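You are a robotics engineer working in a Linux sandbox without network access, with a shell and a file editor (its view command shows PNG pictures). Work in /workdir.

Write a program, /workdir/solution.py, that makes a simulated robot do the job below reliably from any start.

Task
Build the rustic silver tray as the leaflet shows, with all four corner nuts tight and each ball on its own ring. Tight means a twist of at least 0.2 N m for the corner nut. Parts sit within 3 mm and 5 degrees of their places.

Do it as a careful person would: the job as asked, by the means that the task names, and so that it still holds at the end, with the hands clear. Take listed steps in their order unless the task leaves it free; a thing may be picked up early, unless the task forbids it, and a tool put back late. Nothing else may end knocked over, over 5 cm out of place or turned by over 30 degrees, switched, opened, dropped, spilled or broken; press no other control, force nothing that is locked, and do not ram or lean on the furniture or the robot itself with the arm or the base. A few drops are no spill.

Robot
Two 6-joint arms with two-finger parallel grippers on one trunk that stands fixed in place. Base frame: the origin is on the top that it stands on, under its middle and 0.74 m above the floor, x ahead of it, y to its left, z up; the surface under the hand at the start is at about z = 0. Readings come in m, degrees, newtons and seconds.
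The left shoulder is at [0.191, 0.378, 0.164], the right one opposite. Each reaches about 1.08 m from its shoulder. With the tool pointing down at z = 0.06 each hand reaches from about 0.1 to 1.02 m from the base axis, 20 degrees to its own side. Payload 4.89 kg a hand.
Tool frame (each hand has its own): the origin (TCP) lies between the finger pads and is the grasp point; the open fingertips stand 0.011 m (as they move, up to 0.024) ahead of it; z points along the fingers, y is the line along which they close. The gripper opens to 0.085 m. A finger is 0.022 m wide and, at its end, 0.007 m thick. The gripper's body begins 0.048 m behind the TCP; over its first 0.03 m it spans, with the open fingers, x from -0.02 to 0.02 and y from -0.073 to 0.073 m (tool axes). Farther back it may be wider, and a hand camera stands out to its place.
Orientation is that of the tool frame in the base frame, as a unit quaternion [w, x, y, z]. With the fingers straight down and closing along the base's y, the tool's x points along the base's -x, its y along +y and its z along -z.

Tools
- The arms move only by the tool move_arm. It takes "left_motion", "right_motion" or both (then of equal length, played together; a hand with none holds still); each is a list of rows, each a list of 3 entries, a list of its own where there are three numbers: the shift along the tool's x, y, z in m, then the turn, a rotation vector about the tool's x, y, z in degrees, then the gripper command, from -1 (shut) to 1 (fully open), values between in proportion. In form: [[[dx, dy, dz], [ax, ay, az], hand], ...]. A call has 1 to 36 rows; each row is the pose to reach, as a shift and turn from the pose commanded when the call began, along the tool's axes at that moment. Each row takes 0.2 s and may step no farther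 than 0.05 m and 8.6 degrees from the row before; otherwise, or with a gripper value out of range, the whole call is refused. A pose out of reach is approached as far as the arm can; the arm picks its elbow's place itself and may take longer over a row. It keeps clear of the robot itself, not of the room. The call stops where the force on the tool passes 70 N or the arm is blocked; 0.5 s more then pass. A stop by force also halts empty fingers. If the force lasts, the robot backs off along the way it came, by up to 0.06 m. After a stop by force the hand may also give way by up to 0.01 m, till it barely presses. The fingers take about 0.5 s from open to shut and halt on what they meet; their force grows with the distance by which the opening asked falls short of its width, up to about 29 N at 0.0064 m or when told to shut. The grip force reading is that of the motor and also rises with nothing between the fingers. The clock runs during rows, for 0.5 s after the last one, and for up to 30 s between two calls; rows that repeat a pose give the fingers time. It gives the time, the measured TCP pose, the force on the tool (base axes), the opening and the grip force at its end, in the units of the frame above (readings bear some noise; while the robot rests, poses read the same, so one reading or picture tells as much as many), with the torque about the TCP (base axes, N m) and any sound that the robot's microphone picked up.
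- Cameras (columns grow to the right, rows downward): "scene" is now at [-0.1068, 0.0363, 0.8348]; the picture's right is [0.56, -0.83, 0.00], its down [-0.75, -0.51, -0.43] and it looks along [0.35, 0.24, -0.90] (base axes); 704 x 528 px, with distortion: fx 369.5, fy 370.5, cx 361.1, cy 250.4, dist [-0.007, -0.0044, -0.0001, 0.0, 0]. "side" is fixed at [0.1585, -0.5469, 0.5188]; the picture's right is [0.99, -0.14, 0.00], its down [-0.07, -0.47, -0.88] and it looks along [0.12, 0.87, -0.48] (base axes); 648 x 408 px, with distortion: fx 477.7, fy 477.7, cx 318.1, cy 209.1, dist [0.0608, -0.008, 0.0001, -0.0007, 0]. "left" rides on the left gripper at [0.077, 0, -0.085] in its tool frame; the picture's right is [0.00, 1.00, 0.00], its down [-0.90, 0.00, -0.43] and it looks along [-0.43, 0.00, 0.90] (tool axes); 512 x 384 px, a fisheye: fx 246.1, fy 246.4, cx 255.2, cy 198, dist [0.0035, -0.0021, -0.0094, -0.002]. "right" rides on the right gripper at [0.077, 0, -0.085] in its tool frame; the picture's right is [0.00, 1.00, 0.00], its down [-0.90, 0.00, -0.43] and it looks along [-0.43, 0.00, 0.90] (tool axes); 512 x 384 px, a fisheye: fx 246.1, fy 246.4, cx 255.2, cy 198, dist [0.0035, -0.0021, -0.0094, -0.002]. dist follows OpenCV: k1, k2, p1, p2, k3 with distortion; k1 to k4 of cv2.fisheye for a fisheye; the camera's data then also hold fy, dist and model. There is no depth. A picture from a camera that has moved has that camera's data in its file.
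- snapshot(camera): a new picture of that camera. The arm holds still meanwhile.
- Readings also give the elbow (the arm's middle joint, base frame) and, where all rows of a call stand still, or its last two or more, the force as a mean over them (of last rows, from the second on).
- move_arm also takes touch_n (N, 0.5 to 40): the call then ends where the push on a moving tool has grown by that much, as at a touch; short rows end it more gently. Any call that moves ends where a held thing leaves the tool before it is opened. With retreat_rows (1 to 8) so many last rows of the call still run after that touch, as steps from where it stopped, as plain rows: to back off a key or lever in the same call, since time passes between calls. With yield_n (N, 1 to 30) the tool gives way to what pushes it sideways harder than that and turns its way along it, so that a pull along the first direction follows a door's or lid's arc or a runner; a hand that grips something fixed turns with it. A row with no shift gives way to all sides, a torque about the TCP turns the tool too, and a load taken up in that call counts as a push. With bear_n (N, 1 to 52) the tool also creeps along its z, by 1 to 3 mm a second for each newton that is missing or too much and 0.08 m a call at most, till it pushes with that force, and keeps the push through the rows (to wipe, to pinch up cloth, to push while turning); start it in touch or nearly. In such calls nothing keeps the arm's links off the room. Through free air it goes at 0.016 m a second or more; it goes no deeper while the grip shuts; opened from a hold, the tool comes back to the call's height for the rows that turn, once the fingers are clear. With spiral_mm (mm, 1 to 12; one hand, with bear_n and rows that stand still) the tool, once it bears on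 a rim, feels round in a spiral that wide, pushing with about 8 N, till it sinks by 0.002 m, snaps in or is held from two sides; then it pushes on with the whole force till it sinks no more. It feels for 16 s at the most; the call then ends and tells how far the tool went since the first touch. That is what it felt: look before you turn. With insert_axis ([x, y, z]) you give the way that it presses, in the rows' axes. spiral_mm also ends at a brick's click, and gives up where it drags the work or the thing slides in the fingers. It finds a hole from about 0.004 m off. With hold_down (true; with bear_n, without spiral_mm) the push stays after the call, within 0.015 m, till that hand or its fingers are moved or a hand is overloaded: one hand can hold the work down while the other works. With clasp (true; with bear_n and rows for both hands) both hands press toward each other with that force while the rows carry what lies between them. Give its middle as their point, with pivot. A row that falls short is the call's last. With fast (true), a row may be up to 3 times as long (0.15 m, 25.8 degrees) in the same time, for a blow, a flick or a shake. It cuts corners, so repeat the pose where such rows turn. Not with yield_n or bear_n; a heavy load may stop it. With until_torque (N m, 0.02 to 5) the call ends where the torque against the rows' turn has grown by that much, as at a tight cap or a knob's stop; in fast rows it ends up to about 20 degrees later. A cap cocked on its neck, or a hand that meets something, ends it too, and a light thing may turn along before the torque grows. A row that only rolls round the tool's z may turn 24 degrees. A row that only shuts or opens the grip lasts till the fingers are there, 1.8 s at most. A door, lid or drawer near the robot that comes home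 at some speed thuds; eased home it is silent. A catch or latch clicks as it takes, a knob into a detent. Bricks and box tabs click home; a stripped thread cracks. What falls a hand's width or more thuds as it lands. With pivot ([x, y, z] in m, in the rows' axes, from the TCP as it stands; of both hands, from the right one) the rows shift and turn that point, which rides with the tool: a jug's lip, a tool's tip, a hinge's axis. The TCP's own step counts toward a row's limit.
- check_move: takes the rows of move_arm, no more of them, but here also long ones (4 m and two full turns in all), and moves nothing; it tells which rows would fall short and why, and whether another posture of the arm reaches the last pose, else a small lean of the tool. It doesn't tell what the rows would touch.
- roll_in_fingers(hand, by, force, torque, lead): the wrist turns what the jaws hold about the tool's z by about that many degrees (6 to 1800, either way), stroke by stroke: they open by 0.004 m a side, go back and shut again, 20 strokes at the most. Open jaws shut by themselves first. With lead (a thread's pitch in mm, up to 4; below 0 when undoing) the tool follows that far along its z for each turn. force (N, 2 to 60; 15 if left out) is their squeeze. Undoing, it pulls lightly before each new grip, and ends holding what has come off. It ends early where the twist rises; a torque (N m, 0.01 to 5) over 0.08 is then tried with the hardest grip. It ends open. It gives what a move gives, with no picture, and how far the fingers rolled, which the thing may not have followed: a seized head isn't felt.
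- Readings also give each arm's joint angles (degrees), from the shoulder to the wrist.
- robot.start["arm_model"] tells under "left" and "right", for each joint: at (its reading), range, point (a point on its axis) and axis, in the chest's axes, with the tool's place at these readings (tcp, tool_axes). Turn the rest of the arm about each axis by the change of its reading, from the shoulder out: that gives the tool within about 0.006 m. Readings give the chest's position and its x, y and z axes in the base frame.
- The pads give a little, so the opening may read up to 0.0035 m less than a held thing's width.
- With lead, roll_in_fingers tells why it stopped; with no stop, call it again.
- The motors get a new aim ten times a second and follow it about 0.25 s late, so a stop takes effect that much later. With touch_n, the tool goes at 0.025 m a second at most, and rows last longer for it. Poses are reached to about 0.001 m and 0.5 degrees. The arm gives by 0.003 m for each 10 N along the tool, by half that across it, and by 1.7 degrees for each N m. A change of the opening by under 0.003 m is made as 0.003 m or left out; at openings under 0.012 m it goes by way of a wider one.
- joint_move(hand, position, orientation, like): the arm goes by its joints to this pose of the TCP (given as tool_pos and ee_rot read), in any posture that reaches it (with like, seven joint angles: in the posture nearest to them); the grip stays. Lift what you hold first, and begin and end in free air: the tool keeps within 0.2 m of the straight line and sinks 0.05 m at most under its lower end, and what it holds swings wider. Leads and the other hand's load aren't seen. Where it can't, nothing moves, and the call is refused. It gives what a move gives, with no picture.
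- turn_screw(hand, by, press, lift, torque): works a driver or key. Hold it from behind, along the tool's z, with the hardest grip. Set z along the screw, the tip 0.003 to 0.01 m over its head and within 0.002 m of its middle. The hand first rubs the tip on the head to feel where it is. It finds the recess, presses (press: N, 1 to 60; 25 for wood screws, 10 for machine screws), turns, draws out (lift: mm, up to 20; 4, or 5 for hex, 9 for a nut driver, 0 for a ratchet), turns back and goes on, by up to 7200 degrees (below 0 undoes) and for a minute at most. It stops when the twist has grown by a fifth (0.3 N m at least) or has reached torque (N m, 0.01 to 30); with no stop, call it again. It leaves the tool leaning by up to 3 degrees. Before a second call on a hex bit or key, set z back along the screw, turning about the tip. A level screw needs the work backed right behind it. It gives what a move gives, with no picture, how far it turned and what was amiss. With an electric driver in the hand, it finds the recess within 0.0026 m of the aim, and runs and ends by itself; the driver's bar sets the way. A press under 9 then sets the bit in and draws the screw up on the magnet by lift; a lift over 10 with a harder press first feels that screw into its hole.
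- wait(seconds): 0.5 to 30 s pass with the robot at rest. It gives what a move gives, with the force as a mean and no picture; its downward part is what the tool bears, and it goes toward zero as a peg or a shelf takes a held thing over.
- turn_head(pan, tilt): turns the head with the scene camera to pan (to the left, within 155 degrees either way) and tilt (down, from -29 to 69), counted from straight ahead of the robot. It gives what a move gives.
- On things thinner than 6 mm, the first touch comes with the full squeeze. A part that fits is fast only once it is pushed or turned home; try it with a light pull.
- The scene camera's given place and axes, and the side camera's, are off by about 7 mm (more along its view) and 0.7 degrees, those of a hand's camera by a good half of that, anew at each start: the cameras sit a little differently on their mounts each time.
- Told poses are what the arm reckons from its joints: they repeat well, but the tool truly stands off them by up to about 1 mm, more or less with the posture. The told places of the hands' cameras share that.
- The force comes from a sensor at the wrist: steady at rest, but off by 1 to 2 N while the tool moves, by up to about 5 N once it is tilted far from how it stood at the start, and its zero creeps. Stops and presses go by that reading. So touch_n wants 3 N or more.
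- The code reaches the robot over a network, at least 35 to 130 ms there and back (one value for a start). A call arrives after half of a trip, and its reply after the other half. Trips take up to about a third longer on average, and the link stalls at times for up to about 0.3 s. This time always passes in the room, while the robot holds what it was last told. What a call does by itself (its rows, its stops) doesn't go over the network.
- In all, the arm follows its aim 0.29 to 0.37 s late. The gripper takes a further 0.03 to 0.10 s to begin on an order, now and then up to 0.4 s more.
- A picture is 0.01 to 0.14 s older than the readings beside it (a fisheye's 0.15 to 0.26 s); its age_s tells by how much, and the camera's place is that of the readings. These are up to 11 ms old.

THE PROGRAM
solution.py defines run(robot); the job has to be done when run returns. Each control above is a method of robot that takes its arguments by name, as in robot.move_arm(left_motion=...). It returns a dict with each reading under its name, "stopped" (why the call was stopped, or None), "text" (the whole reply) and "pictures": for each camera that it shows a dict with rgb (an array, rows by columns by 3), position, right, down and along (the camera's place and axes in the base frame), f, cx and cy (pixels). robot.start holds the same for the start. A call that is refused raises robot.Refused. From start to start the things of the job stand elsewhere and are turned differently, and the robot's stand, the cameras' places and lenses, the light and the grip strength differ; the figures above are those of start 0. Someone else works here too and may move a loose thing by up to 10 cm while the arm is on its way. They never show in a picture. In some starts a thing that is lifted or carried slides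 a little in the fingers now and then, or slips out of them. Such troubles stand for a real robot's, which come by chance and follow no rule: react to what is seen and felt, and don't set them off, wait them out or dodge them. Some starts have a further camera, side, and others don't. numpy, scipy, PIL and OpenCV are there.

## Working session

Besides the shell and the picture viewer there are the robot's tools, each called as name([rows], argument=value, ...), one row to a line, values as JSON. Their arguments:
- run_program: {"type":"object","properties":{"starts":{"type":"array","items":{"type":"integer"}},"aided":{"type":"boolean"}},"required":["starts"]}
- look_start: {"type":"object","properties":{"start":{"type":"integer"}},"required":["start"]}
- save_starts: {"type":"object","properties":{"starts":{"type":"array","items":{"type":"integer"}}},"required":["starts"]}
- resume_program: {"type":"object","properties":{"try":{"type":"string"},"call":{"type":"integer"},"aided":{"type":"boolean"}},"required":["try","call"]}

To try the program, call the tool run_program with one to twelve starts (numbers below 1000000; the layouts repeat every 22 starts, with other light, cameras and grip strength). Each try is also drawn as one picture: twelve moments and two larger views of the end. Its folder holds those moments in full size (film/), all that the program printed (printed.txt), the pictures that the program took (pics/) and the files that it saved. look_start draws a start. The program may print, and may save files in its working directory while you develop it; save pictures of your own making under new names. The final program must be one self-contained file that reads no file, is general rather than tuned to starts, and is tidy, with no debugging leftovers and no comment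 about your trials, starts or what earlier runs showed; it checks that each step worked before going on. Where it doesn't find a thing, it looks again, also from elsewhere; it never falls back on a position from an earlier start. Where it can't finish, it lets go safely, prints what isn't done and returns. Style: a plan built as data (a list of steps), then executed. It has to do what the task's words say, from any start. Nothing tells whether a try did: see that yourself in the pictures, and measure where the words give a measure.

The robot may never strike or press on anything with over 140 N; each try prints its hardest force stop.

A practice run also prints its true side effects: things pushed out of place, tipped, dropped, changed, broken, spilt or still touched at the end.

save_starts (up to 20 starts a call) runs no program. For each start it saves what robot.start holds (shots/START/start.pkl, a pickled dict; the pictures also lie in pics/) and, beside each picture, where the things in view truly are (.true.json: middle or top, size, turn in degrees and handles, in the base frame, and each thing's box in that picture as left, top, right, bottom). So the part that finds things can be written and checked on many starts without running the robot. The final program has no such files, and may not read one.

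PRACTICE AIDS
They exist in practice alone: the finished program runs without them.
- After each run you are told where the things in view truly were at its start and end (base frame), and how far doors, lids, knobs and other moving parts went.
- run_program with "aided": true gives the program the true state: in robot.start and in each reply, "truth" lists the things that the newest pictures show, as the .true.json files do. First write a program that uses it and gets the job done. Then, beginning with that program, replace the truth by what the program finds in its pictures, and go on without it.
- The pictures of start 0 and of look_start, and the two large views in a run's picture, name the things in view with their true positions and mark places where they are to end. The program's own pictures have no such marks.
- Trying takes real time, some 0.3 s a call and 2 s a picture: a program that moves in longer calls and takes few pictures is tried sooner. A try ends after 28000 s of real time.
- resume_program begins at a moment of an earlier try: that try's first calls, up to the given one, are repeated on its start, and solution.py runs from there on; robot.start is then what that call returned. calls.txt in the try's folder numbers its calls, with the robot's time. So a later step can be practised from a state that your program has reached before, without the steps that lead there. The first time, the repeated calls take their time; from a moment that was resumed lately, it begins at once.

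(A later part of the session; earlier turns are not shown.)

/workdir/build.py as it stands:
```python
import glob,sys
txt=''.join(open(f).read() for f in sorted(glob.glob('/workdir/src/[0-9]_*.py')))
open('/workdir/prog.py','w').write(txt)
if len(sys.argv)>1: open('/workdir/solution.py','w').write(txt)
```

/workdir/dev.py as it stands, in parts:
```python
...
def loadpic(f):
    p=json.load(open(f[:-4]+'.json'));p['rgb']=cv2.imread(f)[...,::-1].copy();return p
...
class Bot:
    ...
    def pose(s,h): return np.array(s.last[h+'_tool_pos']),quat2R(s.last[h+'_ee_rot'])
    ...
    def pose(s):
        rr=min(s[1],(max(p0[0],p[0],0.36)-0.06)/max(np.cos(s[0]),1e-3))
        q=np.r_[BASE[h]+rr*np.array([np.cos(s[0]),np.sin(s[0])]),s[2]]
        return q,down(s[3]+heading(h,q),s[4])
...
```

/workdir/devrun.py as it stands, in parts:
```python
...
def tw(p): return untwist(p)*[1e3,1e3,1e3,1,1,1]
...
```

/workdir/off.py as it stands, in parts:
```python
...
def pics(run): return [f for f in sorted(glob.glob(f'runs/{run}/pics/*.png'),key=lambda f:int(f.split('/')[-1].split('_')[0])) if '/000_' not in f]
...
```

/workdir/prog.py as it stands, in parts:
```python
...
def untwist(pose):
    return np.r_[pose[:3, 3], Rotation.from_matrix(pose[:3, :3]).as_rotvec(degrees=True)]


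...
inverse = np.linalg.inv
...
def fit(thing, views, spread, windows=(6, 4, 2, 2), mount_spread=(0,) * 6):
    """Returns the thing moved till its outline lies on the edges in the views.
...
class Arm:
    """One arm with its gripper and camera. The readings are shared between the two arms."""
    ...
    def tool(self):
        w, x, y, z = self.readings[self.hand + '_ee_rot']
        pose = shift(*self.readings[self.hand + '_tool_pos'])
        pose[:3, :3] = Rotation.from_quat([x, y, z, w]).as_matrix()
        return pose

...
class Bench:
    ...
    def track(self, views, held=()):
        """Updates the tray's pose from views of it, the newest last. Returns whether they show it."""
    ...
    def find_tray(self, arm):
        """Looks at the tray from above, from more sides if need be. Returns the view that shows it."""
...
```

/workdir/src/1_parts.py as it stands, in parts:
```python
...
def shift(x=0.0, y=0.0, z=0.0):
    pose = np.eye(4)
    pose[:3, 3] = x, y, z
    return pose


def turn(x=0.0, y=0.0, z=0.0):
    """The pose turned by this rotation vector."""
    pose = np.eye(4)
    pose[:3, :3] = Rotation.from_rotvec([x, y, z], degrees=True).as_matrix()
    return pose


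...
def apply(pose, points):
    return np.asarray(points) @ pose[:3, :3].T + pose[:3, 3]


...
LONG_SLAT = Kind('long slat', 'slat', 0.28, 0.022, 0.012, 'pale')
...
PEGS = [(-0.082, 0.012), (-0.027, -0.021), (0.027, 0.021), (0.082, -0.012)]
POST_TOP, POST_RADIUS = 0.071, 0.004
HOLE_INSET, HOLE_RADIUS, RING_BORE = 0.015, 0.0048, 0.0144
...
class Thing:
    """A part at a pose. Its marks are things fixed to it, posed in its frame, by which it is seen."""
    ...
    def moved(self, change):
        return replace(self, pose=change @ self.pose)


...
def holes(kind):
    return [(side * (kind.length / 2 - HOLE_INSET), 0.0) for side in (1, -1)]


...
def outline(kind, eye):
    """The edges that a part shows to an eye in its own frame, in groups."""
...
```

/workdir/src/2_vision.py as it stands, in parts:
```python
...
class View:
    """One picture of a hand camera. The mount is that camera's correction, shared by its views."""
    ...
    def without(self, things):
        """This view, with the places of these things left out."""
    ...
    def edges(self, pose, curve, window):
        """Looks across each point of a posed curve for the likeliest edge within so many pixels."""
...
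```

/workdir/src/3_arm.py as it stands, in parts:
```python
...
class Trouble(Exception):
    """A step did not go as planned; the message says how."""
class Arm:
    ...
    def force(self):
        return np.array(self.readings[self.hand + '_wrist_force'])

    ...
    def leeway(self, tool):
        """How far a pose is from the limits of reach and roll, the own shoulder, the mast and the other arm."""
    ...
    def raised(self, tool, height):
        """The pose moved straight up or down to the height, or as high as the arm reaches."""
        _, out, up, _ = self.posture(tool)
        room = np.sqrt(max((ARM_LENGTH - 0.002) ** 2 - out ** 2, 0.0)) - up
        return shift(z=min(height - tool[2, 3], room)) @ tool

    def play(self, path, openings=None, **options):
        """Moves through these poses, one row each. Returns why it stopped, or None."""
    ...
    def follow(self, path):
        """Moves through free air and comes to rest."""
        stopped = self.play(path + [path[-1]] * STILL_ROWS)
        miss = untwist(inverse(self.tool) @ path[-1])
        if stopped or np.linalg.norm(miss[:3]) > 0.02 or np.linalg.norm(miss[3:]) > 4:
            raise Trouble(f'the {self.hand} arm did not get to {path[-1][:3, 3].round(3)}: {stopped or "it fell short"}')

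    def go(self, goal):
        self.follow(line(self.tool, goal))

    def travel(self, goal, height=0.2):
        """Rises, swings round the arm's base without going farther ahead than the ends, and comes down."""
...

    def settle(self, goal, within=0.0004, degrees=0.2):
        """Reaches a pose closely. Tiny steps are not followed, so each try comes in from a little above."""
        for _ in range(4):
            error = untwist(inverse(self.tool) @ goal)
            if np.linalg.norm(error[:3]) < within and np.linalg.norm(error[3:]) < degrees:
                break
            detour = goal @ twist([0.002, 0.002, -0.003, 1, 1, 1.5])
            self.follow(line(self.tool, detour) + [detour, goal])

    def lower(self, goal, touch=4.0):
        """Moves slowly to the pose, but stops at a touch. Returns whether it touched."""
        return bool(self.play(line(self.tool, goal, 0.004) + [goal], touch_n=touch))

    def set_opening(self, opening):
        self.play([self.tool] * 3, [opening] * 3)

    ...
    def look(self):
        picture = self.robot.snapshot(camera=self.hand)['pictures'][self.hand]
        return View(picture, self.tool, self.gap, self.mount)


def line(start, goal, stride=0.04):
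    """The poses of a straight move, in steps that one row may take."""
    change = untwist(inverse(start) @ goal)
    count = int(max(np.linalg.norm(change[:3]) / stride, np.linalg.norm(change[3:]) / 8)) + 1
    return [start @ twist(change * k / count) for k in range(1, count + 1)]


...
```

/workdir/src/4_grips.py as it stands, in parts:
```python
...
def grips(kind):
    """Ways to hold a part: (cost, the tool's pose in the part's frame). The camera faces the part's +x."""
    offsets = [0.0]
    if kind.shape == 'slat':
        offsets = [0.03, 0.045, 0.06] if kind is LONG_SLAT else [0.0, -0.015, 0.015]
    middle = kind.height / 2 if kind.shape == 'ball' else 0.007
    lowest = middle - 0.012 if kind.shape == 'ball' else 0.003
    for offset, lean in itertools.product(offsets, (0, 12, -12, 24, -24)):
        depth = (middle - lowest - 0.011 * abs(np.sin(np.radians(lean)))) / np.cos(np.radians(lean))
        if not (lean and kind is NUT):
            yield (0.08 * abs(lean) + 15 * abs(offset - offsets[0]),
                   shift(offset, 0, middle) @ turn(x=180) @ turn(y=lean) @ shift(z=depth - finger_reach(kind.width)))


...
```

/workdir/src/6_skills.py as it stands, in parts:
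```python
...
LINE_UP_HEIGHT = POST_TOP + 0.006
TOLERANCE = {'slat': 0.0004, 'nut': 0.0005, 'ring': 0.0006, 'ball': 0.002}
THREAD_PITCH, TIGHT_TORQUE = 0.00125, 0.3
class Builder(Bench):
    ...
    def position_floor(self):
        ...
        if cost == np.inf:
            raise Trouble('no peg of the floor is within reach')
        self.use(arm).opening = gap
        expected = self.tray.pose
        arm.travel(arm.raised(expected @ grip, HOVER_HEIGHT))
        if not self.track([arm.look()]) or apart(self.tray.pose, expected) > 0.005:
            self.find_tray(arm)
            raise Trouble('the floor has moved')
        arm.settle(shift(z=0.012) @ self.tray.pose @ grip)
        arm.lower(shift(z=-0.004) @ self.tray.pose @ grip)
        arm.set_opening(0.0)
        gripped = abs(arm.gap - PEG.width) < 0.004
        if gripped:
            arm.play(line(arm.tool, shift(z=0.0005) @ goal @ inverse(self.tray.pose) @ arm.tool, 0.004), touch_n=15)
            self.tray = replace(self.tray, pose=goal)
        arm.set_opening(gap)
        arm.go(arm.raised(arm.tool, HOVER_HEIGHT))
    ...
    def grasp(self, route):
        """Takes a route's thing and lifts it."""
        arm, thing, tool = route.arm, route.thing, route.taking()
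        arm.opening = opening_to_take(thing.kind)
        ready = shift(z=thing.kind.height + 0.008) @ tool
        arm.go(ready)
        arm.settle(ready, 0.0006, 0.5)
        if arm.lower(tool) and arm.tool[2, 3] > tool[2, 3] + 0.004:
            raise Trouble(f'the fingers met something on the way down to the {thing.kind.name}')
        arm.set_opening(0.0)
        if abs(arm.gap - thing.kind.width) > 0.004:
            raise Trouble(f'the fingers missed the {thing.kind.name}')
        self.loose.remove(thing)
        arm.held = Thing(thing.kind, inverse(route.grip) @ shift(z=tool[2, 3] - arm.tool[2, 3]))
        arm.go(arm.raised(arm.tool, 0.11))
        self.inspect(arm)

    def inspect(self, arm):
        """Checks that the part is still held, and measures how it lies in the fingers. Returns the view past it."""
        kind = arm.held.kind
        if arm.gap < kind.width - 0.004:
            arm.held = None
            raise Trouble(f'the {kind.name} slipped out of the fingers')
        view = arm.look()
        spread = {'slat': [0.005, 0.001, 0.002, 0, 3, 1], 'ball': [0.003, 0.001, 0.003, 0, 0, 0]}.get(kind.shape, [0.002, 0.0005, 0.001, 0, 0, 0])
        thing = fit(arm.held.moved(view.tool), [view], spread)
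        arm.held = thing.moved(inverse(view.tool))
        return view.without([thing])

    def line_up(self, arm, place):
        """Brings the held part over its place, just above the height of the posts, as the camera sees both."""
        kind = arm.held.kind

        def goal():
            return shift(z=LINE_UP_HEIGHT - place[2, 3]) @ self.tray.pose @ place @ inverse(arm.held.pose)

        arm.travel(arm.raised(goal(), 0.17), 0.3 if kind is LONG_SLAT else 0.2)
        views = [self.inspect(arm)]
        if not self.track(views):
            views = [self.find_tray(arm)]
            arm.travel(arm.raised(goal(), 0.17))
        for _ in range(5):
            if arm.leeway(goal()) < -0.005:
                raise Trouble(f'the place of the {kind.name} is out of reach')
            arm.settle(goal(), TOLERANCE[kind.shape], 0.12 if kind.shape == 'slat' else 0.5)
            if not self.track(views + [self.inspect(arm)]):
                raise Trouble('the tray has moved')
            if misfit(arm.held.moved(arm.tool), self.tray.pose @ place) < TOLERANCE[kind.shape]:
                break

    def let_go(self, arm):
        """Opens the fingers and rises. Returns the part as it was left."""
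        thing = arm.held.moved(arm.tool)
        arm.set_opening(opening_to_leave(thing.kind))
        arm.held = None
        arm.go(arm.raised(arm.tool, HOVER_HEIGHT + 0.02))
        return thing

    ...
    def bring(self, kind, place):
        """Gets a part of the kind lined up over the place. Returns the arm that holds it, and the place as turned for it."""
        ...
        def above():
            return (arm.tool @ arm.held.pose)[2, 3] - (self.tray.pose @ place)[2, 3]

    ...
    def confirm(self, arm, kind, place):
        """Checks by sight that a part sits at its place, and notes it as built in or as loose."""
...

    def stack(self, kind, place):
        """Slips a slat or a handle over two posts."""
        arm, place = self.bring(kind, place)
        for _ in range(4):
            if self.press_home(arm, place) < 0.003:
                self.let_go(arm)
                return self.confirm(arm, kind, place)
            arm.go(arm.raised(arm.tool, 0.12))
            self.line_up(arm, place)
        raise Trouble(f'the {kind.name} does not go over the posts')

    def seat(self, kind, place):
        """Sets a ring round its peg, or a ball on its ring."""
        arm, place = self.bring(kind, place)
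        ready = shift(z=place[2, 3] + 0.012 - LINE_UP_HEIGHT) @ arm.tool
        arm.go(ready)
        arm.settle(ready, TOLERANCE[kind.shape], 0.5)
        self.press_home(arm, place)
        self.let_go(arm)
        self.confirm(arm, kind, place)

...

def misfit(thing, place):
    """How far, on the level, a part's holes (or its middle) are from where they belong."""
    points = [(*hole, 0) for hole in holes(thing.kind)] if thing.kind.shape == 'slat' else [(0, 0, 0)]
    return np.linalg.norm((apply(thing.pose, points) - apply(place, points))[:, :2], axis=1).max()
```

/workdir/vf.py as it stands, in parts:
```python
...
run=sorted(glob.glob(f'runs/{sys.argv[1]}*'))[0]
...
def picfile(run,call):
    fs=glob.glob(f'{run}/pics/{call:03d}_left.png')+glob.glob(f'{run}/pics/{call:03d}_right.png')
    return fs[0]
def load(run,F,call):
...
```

View /workdir/v/m1.png

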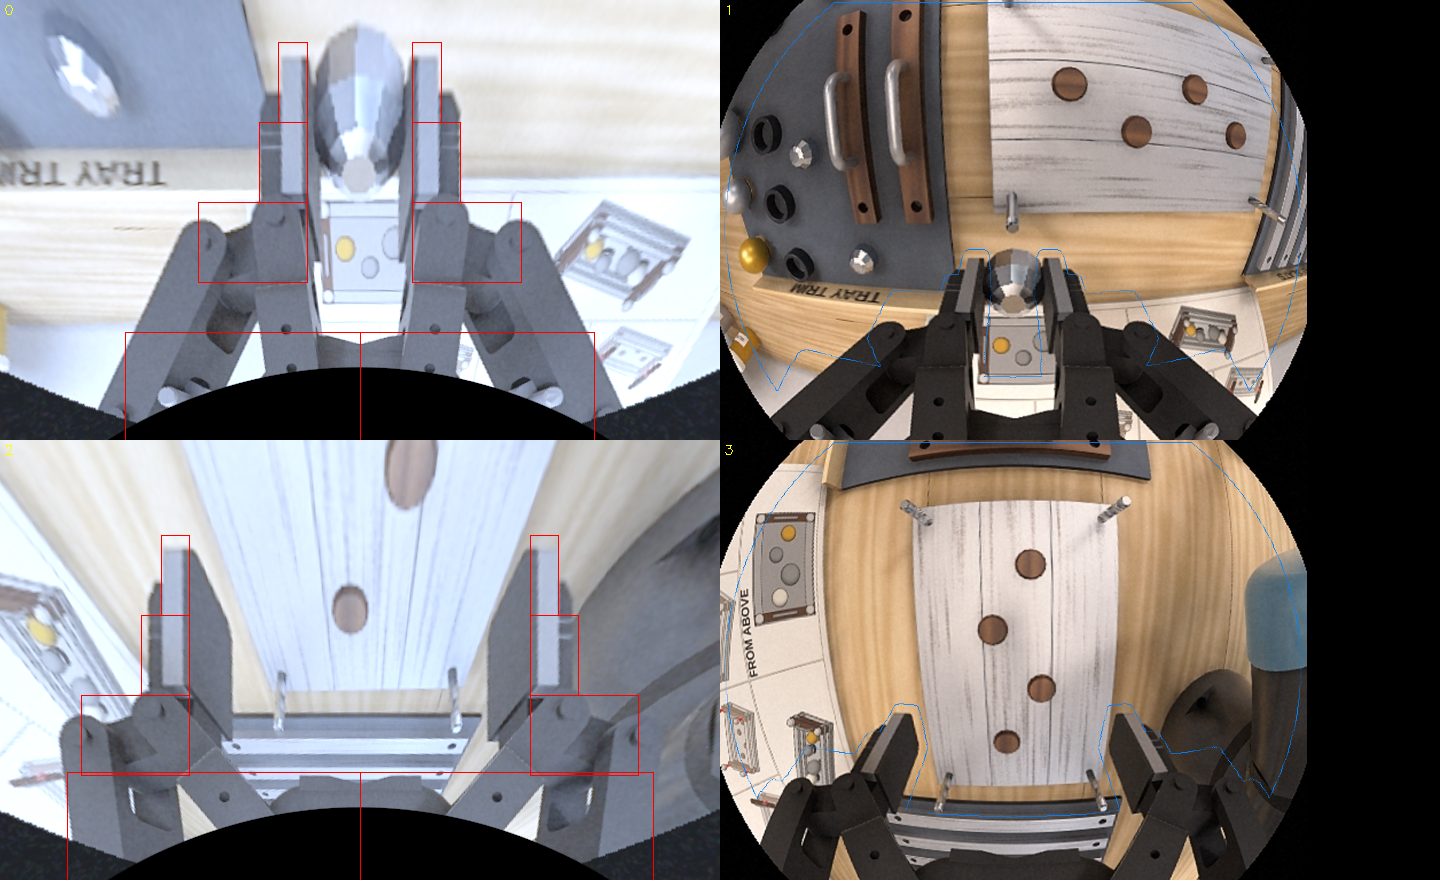

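```bash
cd /workdir && ls runs/013_start16/pics | grep png | tr '\n' ' ' | head -c 900; echo; head -64 runs/013_start16/calls.txt | cut -c1-110
```

```text
000_left.png 000_right.png 000_scene.png 000_side.png 006_left.png 008_left.png 011_left.png 013_left.png 019_right.png 021_right.png 024_right.png 026_right.png 029_right.png 031_right.png 034_right.png 042_left.png 044_left.png 047_left.png 050_left.png 062_left.png 065_left.png 067_left.png 077_left.png 080_left.png 085_left.png 088_left.png 093_left.png 098_left.png 104_left.png 109_left.png 115_left.png 120_left.png 125_left.png 130_left.png 136_left.png 142_left.png 147_left.png 152_left.png 157_left.png 163_left.png 168_left.png 173_left.png 179_left.png 183_left.png 189_left.png 194_left.png 200_left.png 205_left.png 210_left.png 215_left.png 217_left.png 222_left.png 224_left.png 230_left.png 234_left.png 240_left.png 245_left.png 250_left.png 256_left.png 261_left.png 265_left.png 270_left.png 274_left.png 278_left.png 283_left.png 289_left.png 294_left.png 299_left.png 304_lef
1 8.0 s move_arm
2 10.2 s move_arm
3 13.7 s move_arm
4 13.9 s snapshot
5 16.8 s move_arm
6 16.9 s snapshot
7 21.0 s move_arm
8 21.1 s snapshot
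9 24.7 s move_arm
10 24.8 s snapshot
11 32.0 s move_arm
12 40.1 s move_arm
13 41.9 s move_arm
14 42.1 s snapshot
15 44.8 s move_arm
16 45.0 s snapshot
17 48.0 s move_arm
18 48.1 s snapshot
19 51.1 s move_arm
20 51.2 s snapshot
21 58.7 s move_arm
22 58.8 s snapshot
23 63.0 s move_arm
24 63.2 s snapshot
25 70.6 s move_arm
26 70.7 s snapshot
27 80.5 s move_arm
28 88.4 s move_arm
29 89.6 s move_arm
30 96.8 s move_arm
31 96.9 s snapshot
32 101.1 s move_arm
33 101.3 s snapshot
34 108.5 s move_arm
35 108.6 s snapshot
36 139.7 s move_arm
37 139.8 s snapshot
38 142.2 s move_arm
39 144.2 s move_arm
40 146.2 s move_arm
41 148.1 s move_arm
42 150.0 s move_arm
43 151.6 s move_arm
44 157.3 s move_arm
45 159.3 s move_arm
46 161.3 s move_arm
47 161.4 s snapshot
48 165.6 s move_arm
49 165.7 s snapshot
50 167.5 s move_arm
51 167.7 s snapshot
52 169.8 s move_arm
53 171.8 s move_arm
54 173.7 s move_arm
55 175.7 s move_arm
56 177.6 s move_arm
57 179.6 s move_arm
58 181.2 s move_arm
59 182.9 s move_arm
60 183.0 s snapshot
61 187.7 s move_arm
62 187.8 s snapshot
63 190.1 s move_arm
64 192.1 s move_arm
```

```bash
cd /workdir && python3 - <<'EOF'
s=open('vf.py').read()
s=s.replace("""    fs=glob.glob(f'{run}/pics/{call:03d}_left.png')+glob.glob(f'{run}/pics/{call:03d}_right.png')
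    return fs[0]""","""    sn=[int(l.split()[0]) for l in open(run+'/calls.txt') if 'snapshot' in l];fs=pics(run[5:])
    return dict(zip(sn[::-1],fs[::-1]))[call]""")
open('vf.py','w').write(s)
EOF
grep -c snapshot runs/013_start16/calls.txt; ls runs/013_start16/pics/*.png | wc -l; python3 vf.py 013 "[60,62,74,146]" 2 768
```

```text
100
104
```

View /workdir/v/m1.png

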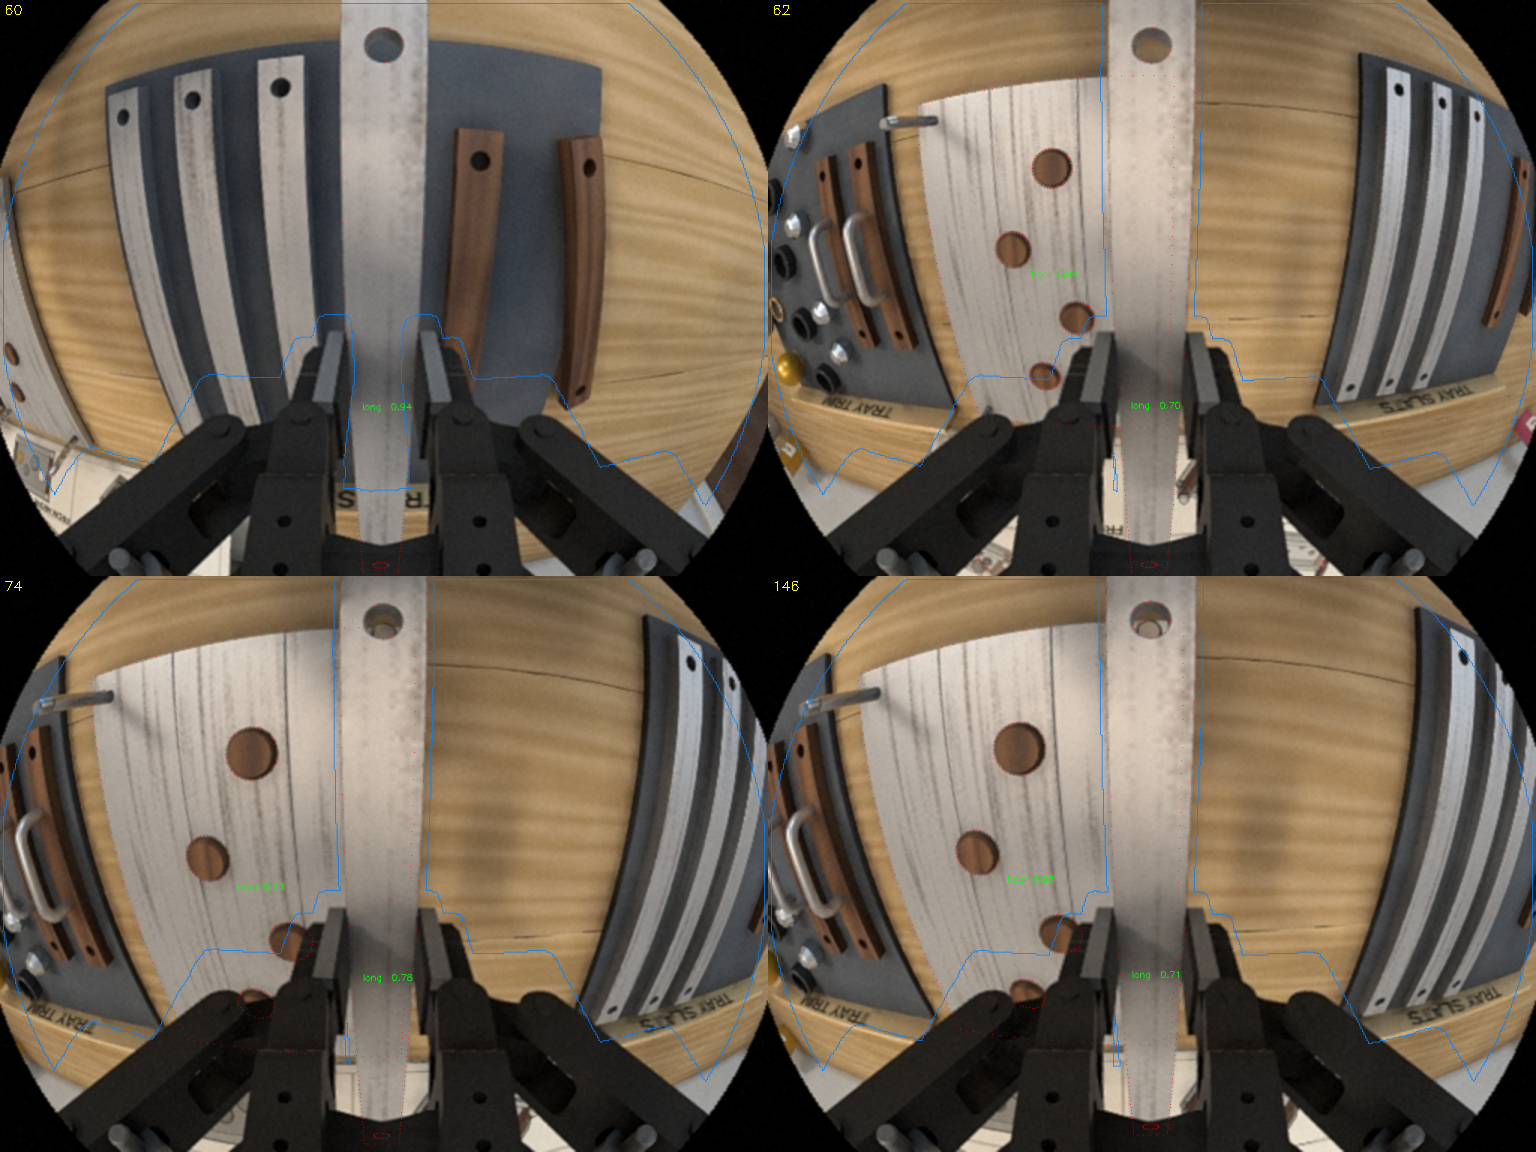

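```bash
cd /workdir && cat > t6.py <<'EOF'
import sys;sys.argv=['',"013"]
from vf import *
for c in (60,62,74,146,191,297):
    f=[f for f in F if f[0]==c][-1]
    v=View(loadpic(picfile(run,c)),f[2],0.022,f[1])
    t=Thing(LONG_SLAT,v.tool@shift(-.0303,.0011,.0275)@turn(x=180))
    t=fit(t,[v],[.005,.002,0,0,0,1])
    g=v.outline(t);px,n,off,st,sh=v.edges(t.pose,g[0],3)
    p=g[0][0];out=[]
    for a in np.arange(-.1,.14,.03):
        m=sh&(st>.3)&(p[:,0]>a)&(p[:,0]<a+.03)
        out.append([np.median(off[m&(p[:,1]*s>0.01)]) if (m&(p[:,1]*s>0.01)).any() else np.nan for s in(1,-1)])
    px,n,off,st,sh=v.edges(t.pose,g[1],3)
    print(c,devrun.tw(inverse(v.tool)@t.pose@turn(x=180)),np.array(out).T[0],np.array(out).T[1],'hole',np.mean(off[sh]).round(2))
EOF
python3 t6.py
```

```text
60 [-30.48   1.18  27.5   -0.     0.     0.33] [  nan   nan -0.11 -0.14   nan -0.06  0.15  0.1    nan] [  nan   nan -0.27   nan   nan -0.02  0.1   0.1    nan] hole -0.41
62 [-30.49   0.82  27.5   -0.    -0.     0.22] [  nan   nan   nan -2.27   nan  1.24  1.62  0.46   nan] [  nan   nan -2.12   nan   nan  0.44  0.47  0.12   nan] hole -0.53
74 [-30.59   1.16  27.5   -0.    -0.     0.19] [  nan   nan -0.23 -2.64   nan  1.11  0.94  0.33   nan] [  nan   nan -0.26   nan   nan  0.35  0.41  0.14   nan] hole -0.54
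146 [-30.21   0.89  27.5   -0.     0.     0.24] [  nan   nan  0.1  -2.81   nan  0.57  0.2  -0.69   nan] [  nan   nan -0.     nan   nan  0.37  0.12 -0.21   nan] hole -1.11
191 [-29.41   0.89  27.5   -0.     0.     0.01] [  nan   nan  0.01 -0.19   nan  0.21  0.36  0.31   nan] [  nan   nan -0.12   nan   nan  0.27  0.22  0.14   nan] hole -0.28
297 [-30.44   1.08  27.5   -0.     0.     0.13] [  nan   nan -0.01 -0.12   nan  0.2   0.34  0.2    nan] [  nan   nan -0.15   nan   nan  0.3   0.59  0.45   nan] hole -0.37
```

```bash
cd /workdir && cat > solution.py <<'EOF'
from prog import *
np.set_printoptions(precision=2,suppress=True,linewidth=200)
def run(robot):
    rd=dict(robot.start)
    class R: start={'arm_model':{'left':{'point':[[.06,.42]]}}}
    arm=Arm(R,'left',rd);arm.robot=robot;arm.opening=0
    def mv(rows,**k):
        rd.update(robot.move_arm(left_motion=[[list(np.array(r[:3])*1e-3),list(r[3:]),-1] for r in rows],**k))
    T0=arm.tool
    def e(tag,dz=0): print(tag,untwist(inverse(T0@shift(z=dz*1e-3))@arm.tool)*[1e3,1e3,1e3,1,1,1])
    Z=[0]*6
    mv([[0,0,-20,0,0,0]]*3);e('up',-20)
    for k in range(4):
        mv([[2,2,-3,1,1,1.5]]*2+[Z]*4);e('detour',-20)
    for k in range(3):
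        mv([[0,0,-20,0,0,0]]*2+[Z]*4);e('updown',-20)
    for k in range(3):
        mv([[10,10,-10,4,4,6]]*2+[Z]*4);e('big',-20)
    for k in range(3):
        mv([[a*np.cos(t),a*np.sin(t),0,0,0,a/3*np.cos(t)] for a,t in zip(np.linspace(3,0,12),np.arange(12)*np.pi/2)]+[Z]*2);e('spiral',-20)
    for k in range(4):
        mv([[0,0,2,0,0,0],[0,0,4,0,0,0]],touch_n=4);e('down',-16+4*k)
    mv([Z]*5);e('still',-4)
EOF
```

```text
(no output)
```

resume_program(try="013_start16", call=74)

```text
start 16: the program crashed; ended at 206 s after 0 calls; force stops 0; side effects: tray long3 is still touched; picture: runs/014_start16/film.png
truly, at the start (base frame, m): plank floor middle [0.299, 0.356, 0.035], turned 10.0 degrees; long slat middle [0.318, 0.53, 0.014], turned 0.0 degrees; long slat middle [0.318, 0.576, 0.014], turned 0.0 degrees; long slat middle [0.318, 0.622, 0.014], turned 0.0 degrees; long slat middle [0.318, 0.668, 0.014], turned 0.0 degrees; short slat middle [0.303, 0.714, 0.014], turned 0.0 degrees; short slat middle [0.298, 0.787, 0.014], turned -166.0 degrees; tray handle middle [0.303, 0.132, 0.03], turned 0.0 degrees; tray handle middle [0.303, 0.082, 0.03], turned 0.0 degrees; ball ring middle [0.226, -0.029, 0.016], turned -90.0 degrees; white plastered ball middle [0.208, -0.093, 0.033], turned -90.0 degrees; ball ring middle [0.299, -0.029, 0.016], turned -90.0 degrees; large silver ball middle [0.281, -0.093, 0.039], turned -90.0 degrees; ball ring middle [0.372, -0.029, 0.016], turned -90.0 degrees; small silver ball middle [0.365, -0.125, 0.028], turned -115.0 degrees; ball ring middle [0.445, -0.029, 0.016], turned -90.0 degrees
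truly, at the end (base frame, m): plank floor middle [0.338, 0.278, 0.035], turned -2.0 degrees; long slat middle [0.318, 0.53, 0.014], turned 0.0 degrees; long slat middle [0.318, 0.576, 0.014], turned 0.0 degrees; long slat middle [0.318, 0.622, 0.014], turned 0.0 degrees; long slat middle [0.341, 0.352, 0.084], turned -2.0 degrees; short slat middle [0.303, 0.714, 0.014], turned 0.0 degrees; short slat middle [0.298, 0.787, 0.014], turned -166.0 degrees; tray handle middle [0.303, 0.132, 0.03], turned 0.0 degrees; tray handle middle [0.303, 0.082, 0.03], turned 0.0 degrees; ball ring middle [0.226, -0.029, 0.016], turned -90.0 degrees; white plastered ball middle [0.208, -0.093, 0.033], turned -90.0 degrees; ball ring middle [0.299, -0.029, 0.016], turned -90.0 degrees; large silver ball middle [0.281, -0.093, 0.039], turned -90.0 degrees; ball ring middle [0.372, -0.029, 0.016], turned -90.0 degrees; small silver ball middle [0.365, -0.125, 0.028], turned -115.0 degrees; ball ring middle [0.445, -0.029, 0.016], turned -90.0 degrees
Traceback (most recent call last):
  File "solution.py", line 1, in <module>
    from prog import *
ModuleNotFoundError: No module named 'prog'
```

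```bash
cd /workdir && sed -i '1i import sys;sys.path.insert(0,"/workdir")' solution.py; cat runs/013_start16/solution.py
```

```text
import sys; sys.path.insert(0,'/workdir')
import devrun
def run(robot): devrun.go(robot,stop=4)
```

resume_program(try="013_start16", call=74)

```text
start 16: the program ran to its end; ended at 245 s after 19 calls; force stops 0; side effects: tray long3 is still touched; picture: runs/015_start16/film.png
truly, at the start (base frame, m): plank floor middle [0.299, 0.356, 0.035], turned 10.0 degrees; long slat middle [0.318, 0.53, 0.014], turned 0.0 degrees; long slat middle [0.318, 0.576, 0.014], turned 0.0 degrees; long slat middle [0.318, 0.622, 0.014], turned 0.0 degrees; long slat middle [0.318, 0.668, 0.014], turned 0.0 degrees; short slat middle [0.303, 0.714, 0.014], turned 0.0 degrees; short slat middle [0.298, 0.787, 0.014], turned -166.0 degrees; tray handle middle [0.303, 0.132, 0.03], turned 0.0 degrees; tray handle middle [0.303, 0.082, 0.03], turned 0.0 degrees; ball ring middle [0.226, -0.029, 0.016], turned -90.0 degrees; white plastered ball middle [0.208, -0.093, 0.033], turned -90.0 degrees; ball ring middle [0.299, -0.029, 0.016], turned -90.0 degrees; large silver ball middle [0.281, -0.093, 0.039], turned -90.0 degrees; ball ring middle [0.372, -0.029, 0.016], turned -90.0 degrees; small silver ball middle [0.365, -0.125, 0.028], turned -115.0 degrees; ball ring middle [0.445, -0.029, 0.016], turned -90.0 degrees
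truly, at the end (base frame, m): plank floor middle [0.338, 0.278, 0.035], turned -2.0 degrees; long slat middle [0.318, 0.53, 0.014], turned 0.0 degrees; long slat middle [0.318, 0.576, 0.014], turned 0.0 degrees; long slat middle [0.318, 0.622, 0.014], turned 0.0 degrees; long slat middle [0.341, 0.352, 0.088], turned -1.0 degrees; short slat middle [0.303, 0.714, 0.014], turned 0.0 degrees; short slat middle [0.298, 0.787, 0.014], turned -166.0 degrees; tray handle middle [0.303, 0.132, 0.03], turned 0.0 degrees; tray handle middle [0.303, 0.082, 0.03], turned 0.0 degrees; ball ring middle [0.226, -0.029, 0.016], turned -90.0 degrees; white plastered ball middle [0.208, -0.093, 0.033], turned -90.0 degrees; ball ring middle [0.299, -0.029, 0.016], turned -90.0 degrees; large silver ball middle [0.281, -0.093, 0.039], turned -90.0 degrees; ball ring middle [0.372, -0.029, 0.016], turned -90.0 degrees; small silver ball middle [0.365, -0.125, 0.028], turned -115.0 degrees; ball ring middle [0.445, -0.029, 0.016], turned -90.0 degrees
up [ 0.14  0.07 -0.1  -0.   -0.   -0.  ]
detour [-0.37 -0.41  0.3   0.    0.12 -0.23]
detour [ 0.14  0.17 -0.1   0.    0.12 -0.23]
detour [-0.46 -0.11  0.1   0.    0.23 -0.23]
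detour [ 0.03 -0.12 -0.1  -0.11  0.12 -0.11]
updown [-0.07 -0.12 -0.2  -0.12  0.   -0.23]
updown [ 0.14  0.07 -0.2  -0.12  0.   -0.23]
updown [-0.16  0.08 -0.1  -0.    0.   -0.11]
big [ 0.04 -0.22  0.3   0.23  0.11 -0.12]
big [-0.16 -0.12  0.1  -0.11  0.35  0.  ]
big [-0.16  0.28 -0.3   0.12  0.11 -0.11]
spiral [-0.66  0.3  -0.29  0.12  0.23 -0.  ]
spiral [-0.77 -0.2   0.1   0.    0.23 -0.11]
spiral [-0.15  0.18  0.4   0.    0.23 -0.23]
down [-0.23  0.17 -0.2   0.    0.23 -0.23]
down [-0.19  0.05  0.4   0.12  0.34 -0.23]
down [-0.16  0.14 -0.5   0.    0.23 -0.23]
down [ 0.07  0.01 -0.    0.12  0.34 -0.23]
still [-0.03  0.02 -0.1   0.    0.23 -0.23]
```

```bash
cd /workdir && python3 - <<'EOF'
import re
p='src/3_arm.py';s=open(p).read()
a=s.index('    def settle(');b=s.index('    def lower(')
s=s[:a]+'''    def settle(self, goal, within, points=((0, 0, 0),)):
        """Brings these points of the tool closely to where the goal has them, coming in from a little above."""
        for _ in range(4):
            if np.linalg.norm((apply(self.tool, points) - apply(goal, points)) * [1, 1, 0.3], axis=1).max() < within:
                break
            detour = shift(z=0.006) @ goal
            self.follow(line(self.tool, detour) + [detour, goal])

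'''+s[b:]
s=s.replace('''    def set_opening(''','''    def bear(self, path, force):
        """Follows the path while it presses straight down with this force."""
        self.play(path, bear_n=force, insert_axis=(-self.tool[2, :3]).tolist())

    def set_opening(''')
open(p,'w').write(s)

p='src/4_grips.py';s=open(p).read()
s=s.replace("[0.03, 0.045, 0.06] if kind is LONG_SLAT","[0.04, 0.03, 0.055] if kind is LONG_SLAT")
open(p,'w').write(s)

p='src/6_skills.py';s=open(p).read()
s=s.replace("arm.settle(shift(z=0.012) @ self.tray.pose @ grip)","arm.settle(shift(z=0.012) @ self.tray.pose @ grip, 0.001)")
s=s.replace("""        arm.go(ready)
        arm.settle(ready, 0.0006, 0.5)""","""        arm.settle(ready, 0.0007)""")
s=s.replace("TOLERANCE = {'slat': 0.0004, 'nut': 0.0005, 'ring': 0.0006, 'ball': 0.002}","TOLERANCE = {'slat': 0.0007, 'nut': 0.0005, 'ring': 0.0006, 'ball': 0.002}")
a=s.index('    def inspect(');b=s.index('    def let_go(')
s=s[:a]+'''    def inspect(self, arm):
        """Checks that the part is still held, and measures how it lies in the fingers. Returns the view past it."""
        kind = arm.held.kind
        if arm.gap < kind.width - 0.004:
            arm.held = None
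            raise Trouble(f'the {kind.name} slipped out of the fingers')
        view = arm.look()
        before, slat = arm.held.moved(view.tool), kind.shape == 'slat'
        across = 0.0 if before.score else 1.0
        thing = fit(before, [view], [0.003, 0.002 * across, 0, 0, 0, across * slat])
        arm.held = thing.moved(inverse(view.tool))
        return view.without([thing])

    def line_up(self, arm, place):
        """Brings the held part over its place, just above the height of the posts, as the camera sees both."""
        kind = arm.held.kind

        def goal():
            return shift(z=LINE_UP_HEIGHT - place[2, 3]) @ self.tray.pose @ place @ inverse(arm.held.pose)

        arm.travel(arm.raised(goal(), 0.17), 0.3 if kind is LONG_SLAT else 0.2)
        views = [self.inspect(arm)]
        if not self.track(views):
            views = [self.find_tray(arm)]
            arm.travel(arm.raised(goal(), 0.17))
        for _ in range(4):
            if arm.leeway(goal()) < -0.005:
                raise Trouble(f'the place of the {kind.name} is out of reach')
            arm.settle(goal(), TOLERANCE[kind.shape], apply(arm.held.pose, anchors(kind)))
            if not self.track(views + [self.inspect(arm)]):
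                raise Trouble('the tray has moved')
            if misfit(arm.held.moved(arm.tool), self.tray.pose @ place) < 1.2 * TOLERANCE[kind.shape]:
                break

'''+s[b:]
a=s.index('    def stack(');b=s.index('    def seat(')
s=s[:a]+'''    def slip_on(self, arm, place):
        """Works the held slat down its posts. Returns whether it got to its place."""
        def height():
            return (arm.tool @ arm.held.pose)[2, 3]

        if arm.lower(shift(z=POST_SHOULDER + 0.003 - height()) @ arm.tool):
            return False
        for _ in range(3):
            circling = [shift(*turn(z=60 * k)[:2, 0] * radius) @ arm.tool for k, radius in enumerate(np.linspace(0.0025, 0, 24))]
            arm.bear(circling, 4)
            print('bear',height(),arm.force,arm.readings['left_moment'],arm.readings['clock'],arm.readings['stopped'],arm.readings['text'][:300])
            if height() < place[2, 3] + 0.005:
                return True
        return False

    def stack(self, kind, place):
        """Slips a slat or a handle over two posts."""
        arm, place = self.bring(kind, place)
        for _ in range(4):
            if self.slip_on(arm, place):
                self.let_go(arm)
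                return self.confirm(arm, kind, place)
            arm.go(arm.raised(arm.tool, 0.12))
            self.line_up(arm, place)
        raise Trouble(f'the {kind.name} does not go over the posts')

'''+s[b:]
s=s.replace("arm.settle(ready, TOLERANCE[kind.shape], 0.5)","arm.settle(ready, TOLERANCE[kind.shape], apply(arm.held.pose, anchors(kind)))")
a=s.index('def misfit(')
s=s[:a]+'''def anchors(kind):
    """The points of a part that have to meet the tray: a slat's holes, or the middle."""
    return [(*hole, 0) for hole in holes(kind)] if kind.shape == 'slat' else [(0, 0, 0)]


def misfit(thing, place):
    """How far, on the level, a part is from where it belongs."""
    points = anchors(thing.kind)
    return np.linalg.norm((apply(thing.pose, points) - apply(place, points))[:, :2], axis=1).max()
'''
open(p,'w').write(s)
p='src/1_parts.py';s=open(p).read()
s=s.replace("POST_TOP, POST_RADIUS = 0.071, 0.004","POST_TOP, POST_SHOULDER, POST_RADIUS = 0.071, 0.06, 0.004")
open(p,'w').write(s)
EOF
python3 build.py
cat > st.sh <<'EOF'
#!/bin/bash
# st.sh "args of devrun.go"
cd /workdir; python3 build.py
printf 'import sys; sys.path.insert(0,"/workdir")\nimport devrun\ndef run(robot): devrun.go(robot,%s)\n' "$1" > solution.py
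EOF
chmod +x st.sh; ./st.sh "resume=('013',2),stop=6"
```

```text
(no output)
```

resume_program(try="013_start16", call=47)

```text
start 16: the program ran to its end; ended at 657 s after 216 calls; force stops 0; side effects: none; picture: runs/016_start16/film.png
truly, at the start (base frame, m): plank floor middle [0.299, 0.356, 0.035], turned 10.0 degrees; long slat middle [0.318, 0.53, 0.014], turned 0.0 degrees; long slat middle [0.318, 0.576, 0.014], turned 0.0 degrees; long slat middle [0.318, 0.622, 0.014], turned 0.0 degrees; long slat middle [0.318, 0.668, 0.014], turned 0.0 degrees; short slat middle [0.303, 0.714, 0.014], turned 0.0 degrees; short slat middle [0.298, 0.787, 0.014], turned -166.0 degrees; tray handle middle [0.303, 0.132, 0.03], turned 0.0 degrees; tray handle middle [0.303, 0.082, 0.03], turned 0.0 degrees; ball ring middle [0.226, -0.029, 0.016], turned -90.0 degrees; white plastered ball middle [0.208, -0.093, 0.033], turned -90.0 degrees; ball ring middle [0.299, -0.029, 0.016], turned -90.0 degrees; large silver ball middle [0.281, -0.093, 0.039], turned -90.0 degrees; ball ring middle [0.372, -0.029, 0.016], turned -90.0 degrees; small silver ball middle [0.365, -0.125, 0.028], turned -115.0 degrees; ball ring middle [0.445, -0.029, 0.016], turned -90.0 degrees
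truly, at the end (base frame, m): plank floor middle [0.345, 0.276, 0.035], turned 0.0 degrees; long slat middle [0.313, 0.618, 0.014], turned 1.0 degrees; long slat middle [0.345, 0.351, 0.042], turned 0.0 degrees; long slat middle [0.345, 0.35, 0.03], turned 0.0 degrees; long slat middle [0.345, 0.351, 0.018], turned 0.0 degrees; short slat middle [0.303, 0.714, 0.014], turned 0.0 degrees; short slat middle [0.298, 0.787, 0.014], turned -166.0 degrees; tray handle middle [0.303, 0.132, 0.03], turned 0.0 degrees; tray handle middle [0.303, 0.082, 0.03], turned 0.0 degrees; ball ring middle [0.226, -0.029, 0.016], turned -90.0 degrees; white plastered ball middle [0.208, -0.093, 0.033], turned -90.0 degrees; ball ring middle [0.299, -0.029, 0.016], turned -90.0 degrees; large silver ball middle [0.281, -0.093, 0.039], turned -90.0 degrees; ball ring middle [0.372, -0.029, 0.016], turned -90.0 degrees; small silver ball middle [0.365, -0.125, 0.028], turned -115.0 degrees; ball ring middle [0.445, -0.029, 0.016], turned -90.0 degrees
.4, -25.3, 0.0, 153.6, 128.3, 90.1, -15.5]
left_elbow: [-0.1131, 0.3649, 
236 bear 0.051797562505727174 [ 0.  -0.1  0.4] [0.01, 0.02, 0.0] 591.4 None clock: 591.4
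left_tool_pos: [0.3135, 0.3512, 0.0796]
left_ee_rot: [0.001, -0.002, 1.0, 0.0]
left_wrist_force: [0.0, -0.1, 0.4]
left_moment: [0.01, 0.02, 0.0]
left_finger_gap: 0.0221
left_gripper_force: 38.6
left_joint angles: [-15.5, -28.1, 0.0, 151.8, 123.8, 90.0, -15.4]
left_elbow: [-0.131, 0.36, 
237 bear 0.038397562505727165 [0.6 0.  0.7] [0.0, 0.11, 0.01] 597.0 None clock: 597.0
left_tool_pos: [0.3139, 0.3504, 0.0662]
left_ee_rot: [0.001, -0.002, 1.0, 0.0]
left_wrist_force: [0.6, 0.0, 0.7]
left_moment: [0.0, 0.11, 0.01]
left_finger_gap: 0.0221
left_gripper_force: 38.8
left_joint angles: [-15.3, -25.8, 0.0, 153.3, 127.6, 90.0, -15.2]
left_elbow: [-0.116, 0.3642,
238 bear 0.03555804917773908 [ 0.8 -0.4  3.6] [0.07, 0.11, -0.04] 602.5 None clock: 602.5
left_tool_pos: [0.314, 0.3508, 0.0633]
left_ee_rot: [0.002, -0.002, 1.0, 0.0]
left_wrist_force: [0.8, -0.4, 3.6]
left_moment: [0.07, 0.11, -0.04]
left_finger_gap: 0.0221
left_gripper_force: 39.1
left_joint angles: [-15.4, -25.3, 0.0, 153.6, 128.5, 89.9, -15.2]
left_elbow: [-0.113, 0.365
245 bear 0.0511593518687078 [0.2 0.  0.8] [-0.02, 0.04, 0.0] 617.1 None clock: 617.1
left_tool_pos: [0.3144, 0.3504, 0.0789]
left_ee_rot: [0.002, -0.002, 1.0, 0.0]
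left_wrist_force: [0.2, 0.0, 0.8]
left_moment: [-0.02, 0.04, 0.0]
left_finger_gap: 0.0221
left_gripper_force: 38.9
left_joint angles: [-15.3, -27.9, 0.0, 151.9, 124.2, 90.0, -15.2]
left_elbow: [-0.1302, 0.361
246 bear 0.03876338062345304 [ 0.3 -0.2  0.7] [0.04, 0.05, 0.01] 622.6 None clock: 622.6
left_tool_pos: [0.3147, 0.3501, 0.0665]
left_ee_rot: [0.002, -0.003, 1.0, 0.002]
left_wrist_force: [0.3, -0.2, 0.7]
left_moment: [0.04, 0.05, 0.01]
left_finger_gap: 0.0221
left_gripper_force: 38.5
left_joint angles: [-15.0, -25.6, 0.0, 153.2, 127.8, 90.1, -14.7]
left_elbow: [-0.115, 0.3
247 bear 0.035663380623453034 [-0.2  0.1  3.9] [0.03, -0.11, 0.05] 628.2 None clock: 628.2
left_tool_pos: [0.3142, 0.3504, 0.0634]
left_ee_rot: [0.002, -0.003, 1.0, 0.002]
left_wrist_force: [-0.2, 0.1, 3.9]
left_moment: [0.03, -0.11, 0.05]
left_finger_gap: 0.0221
left_gripper_force: 38.7
left_joint angles: [-15.1, -25.2, 0.0, 153.6, 128.7, 90.1, -14.8]
left_elbow: [-0.1129, 0
252 layer 1: long slat 1: the long slat does not go over the posts
261 layer 1: long slat 1: the fingers missed the long slat
FAILED at 2 layer 1: long slat 1
real 233
```

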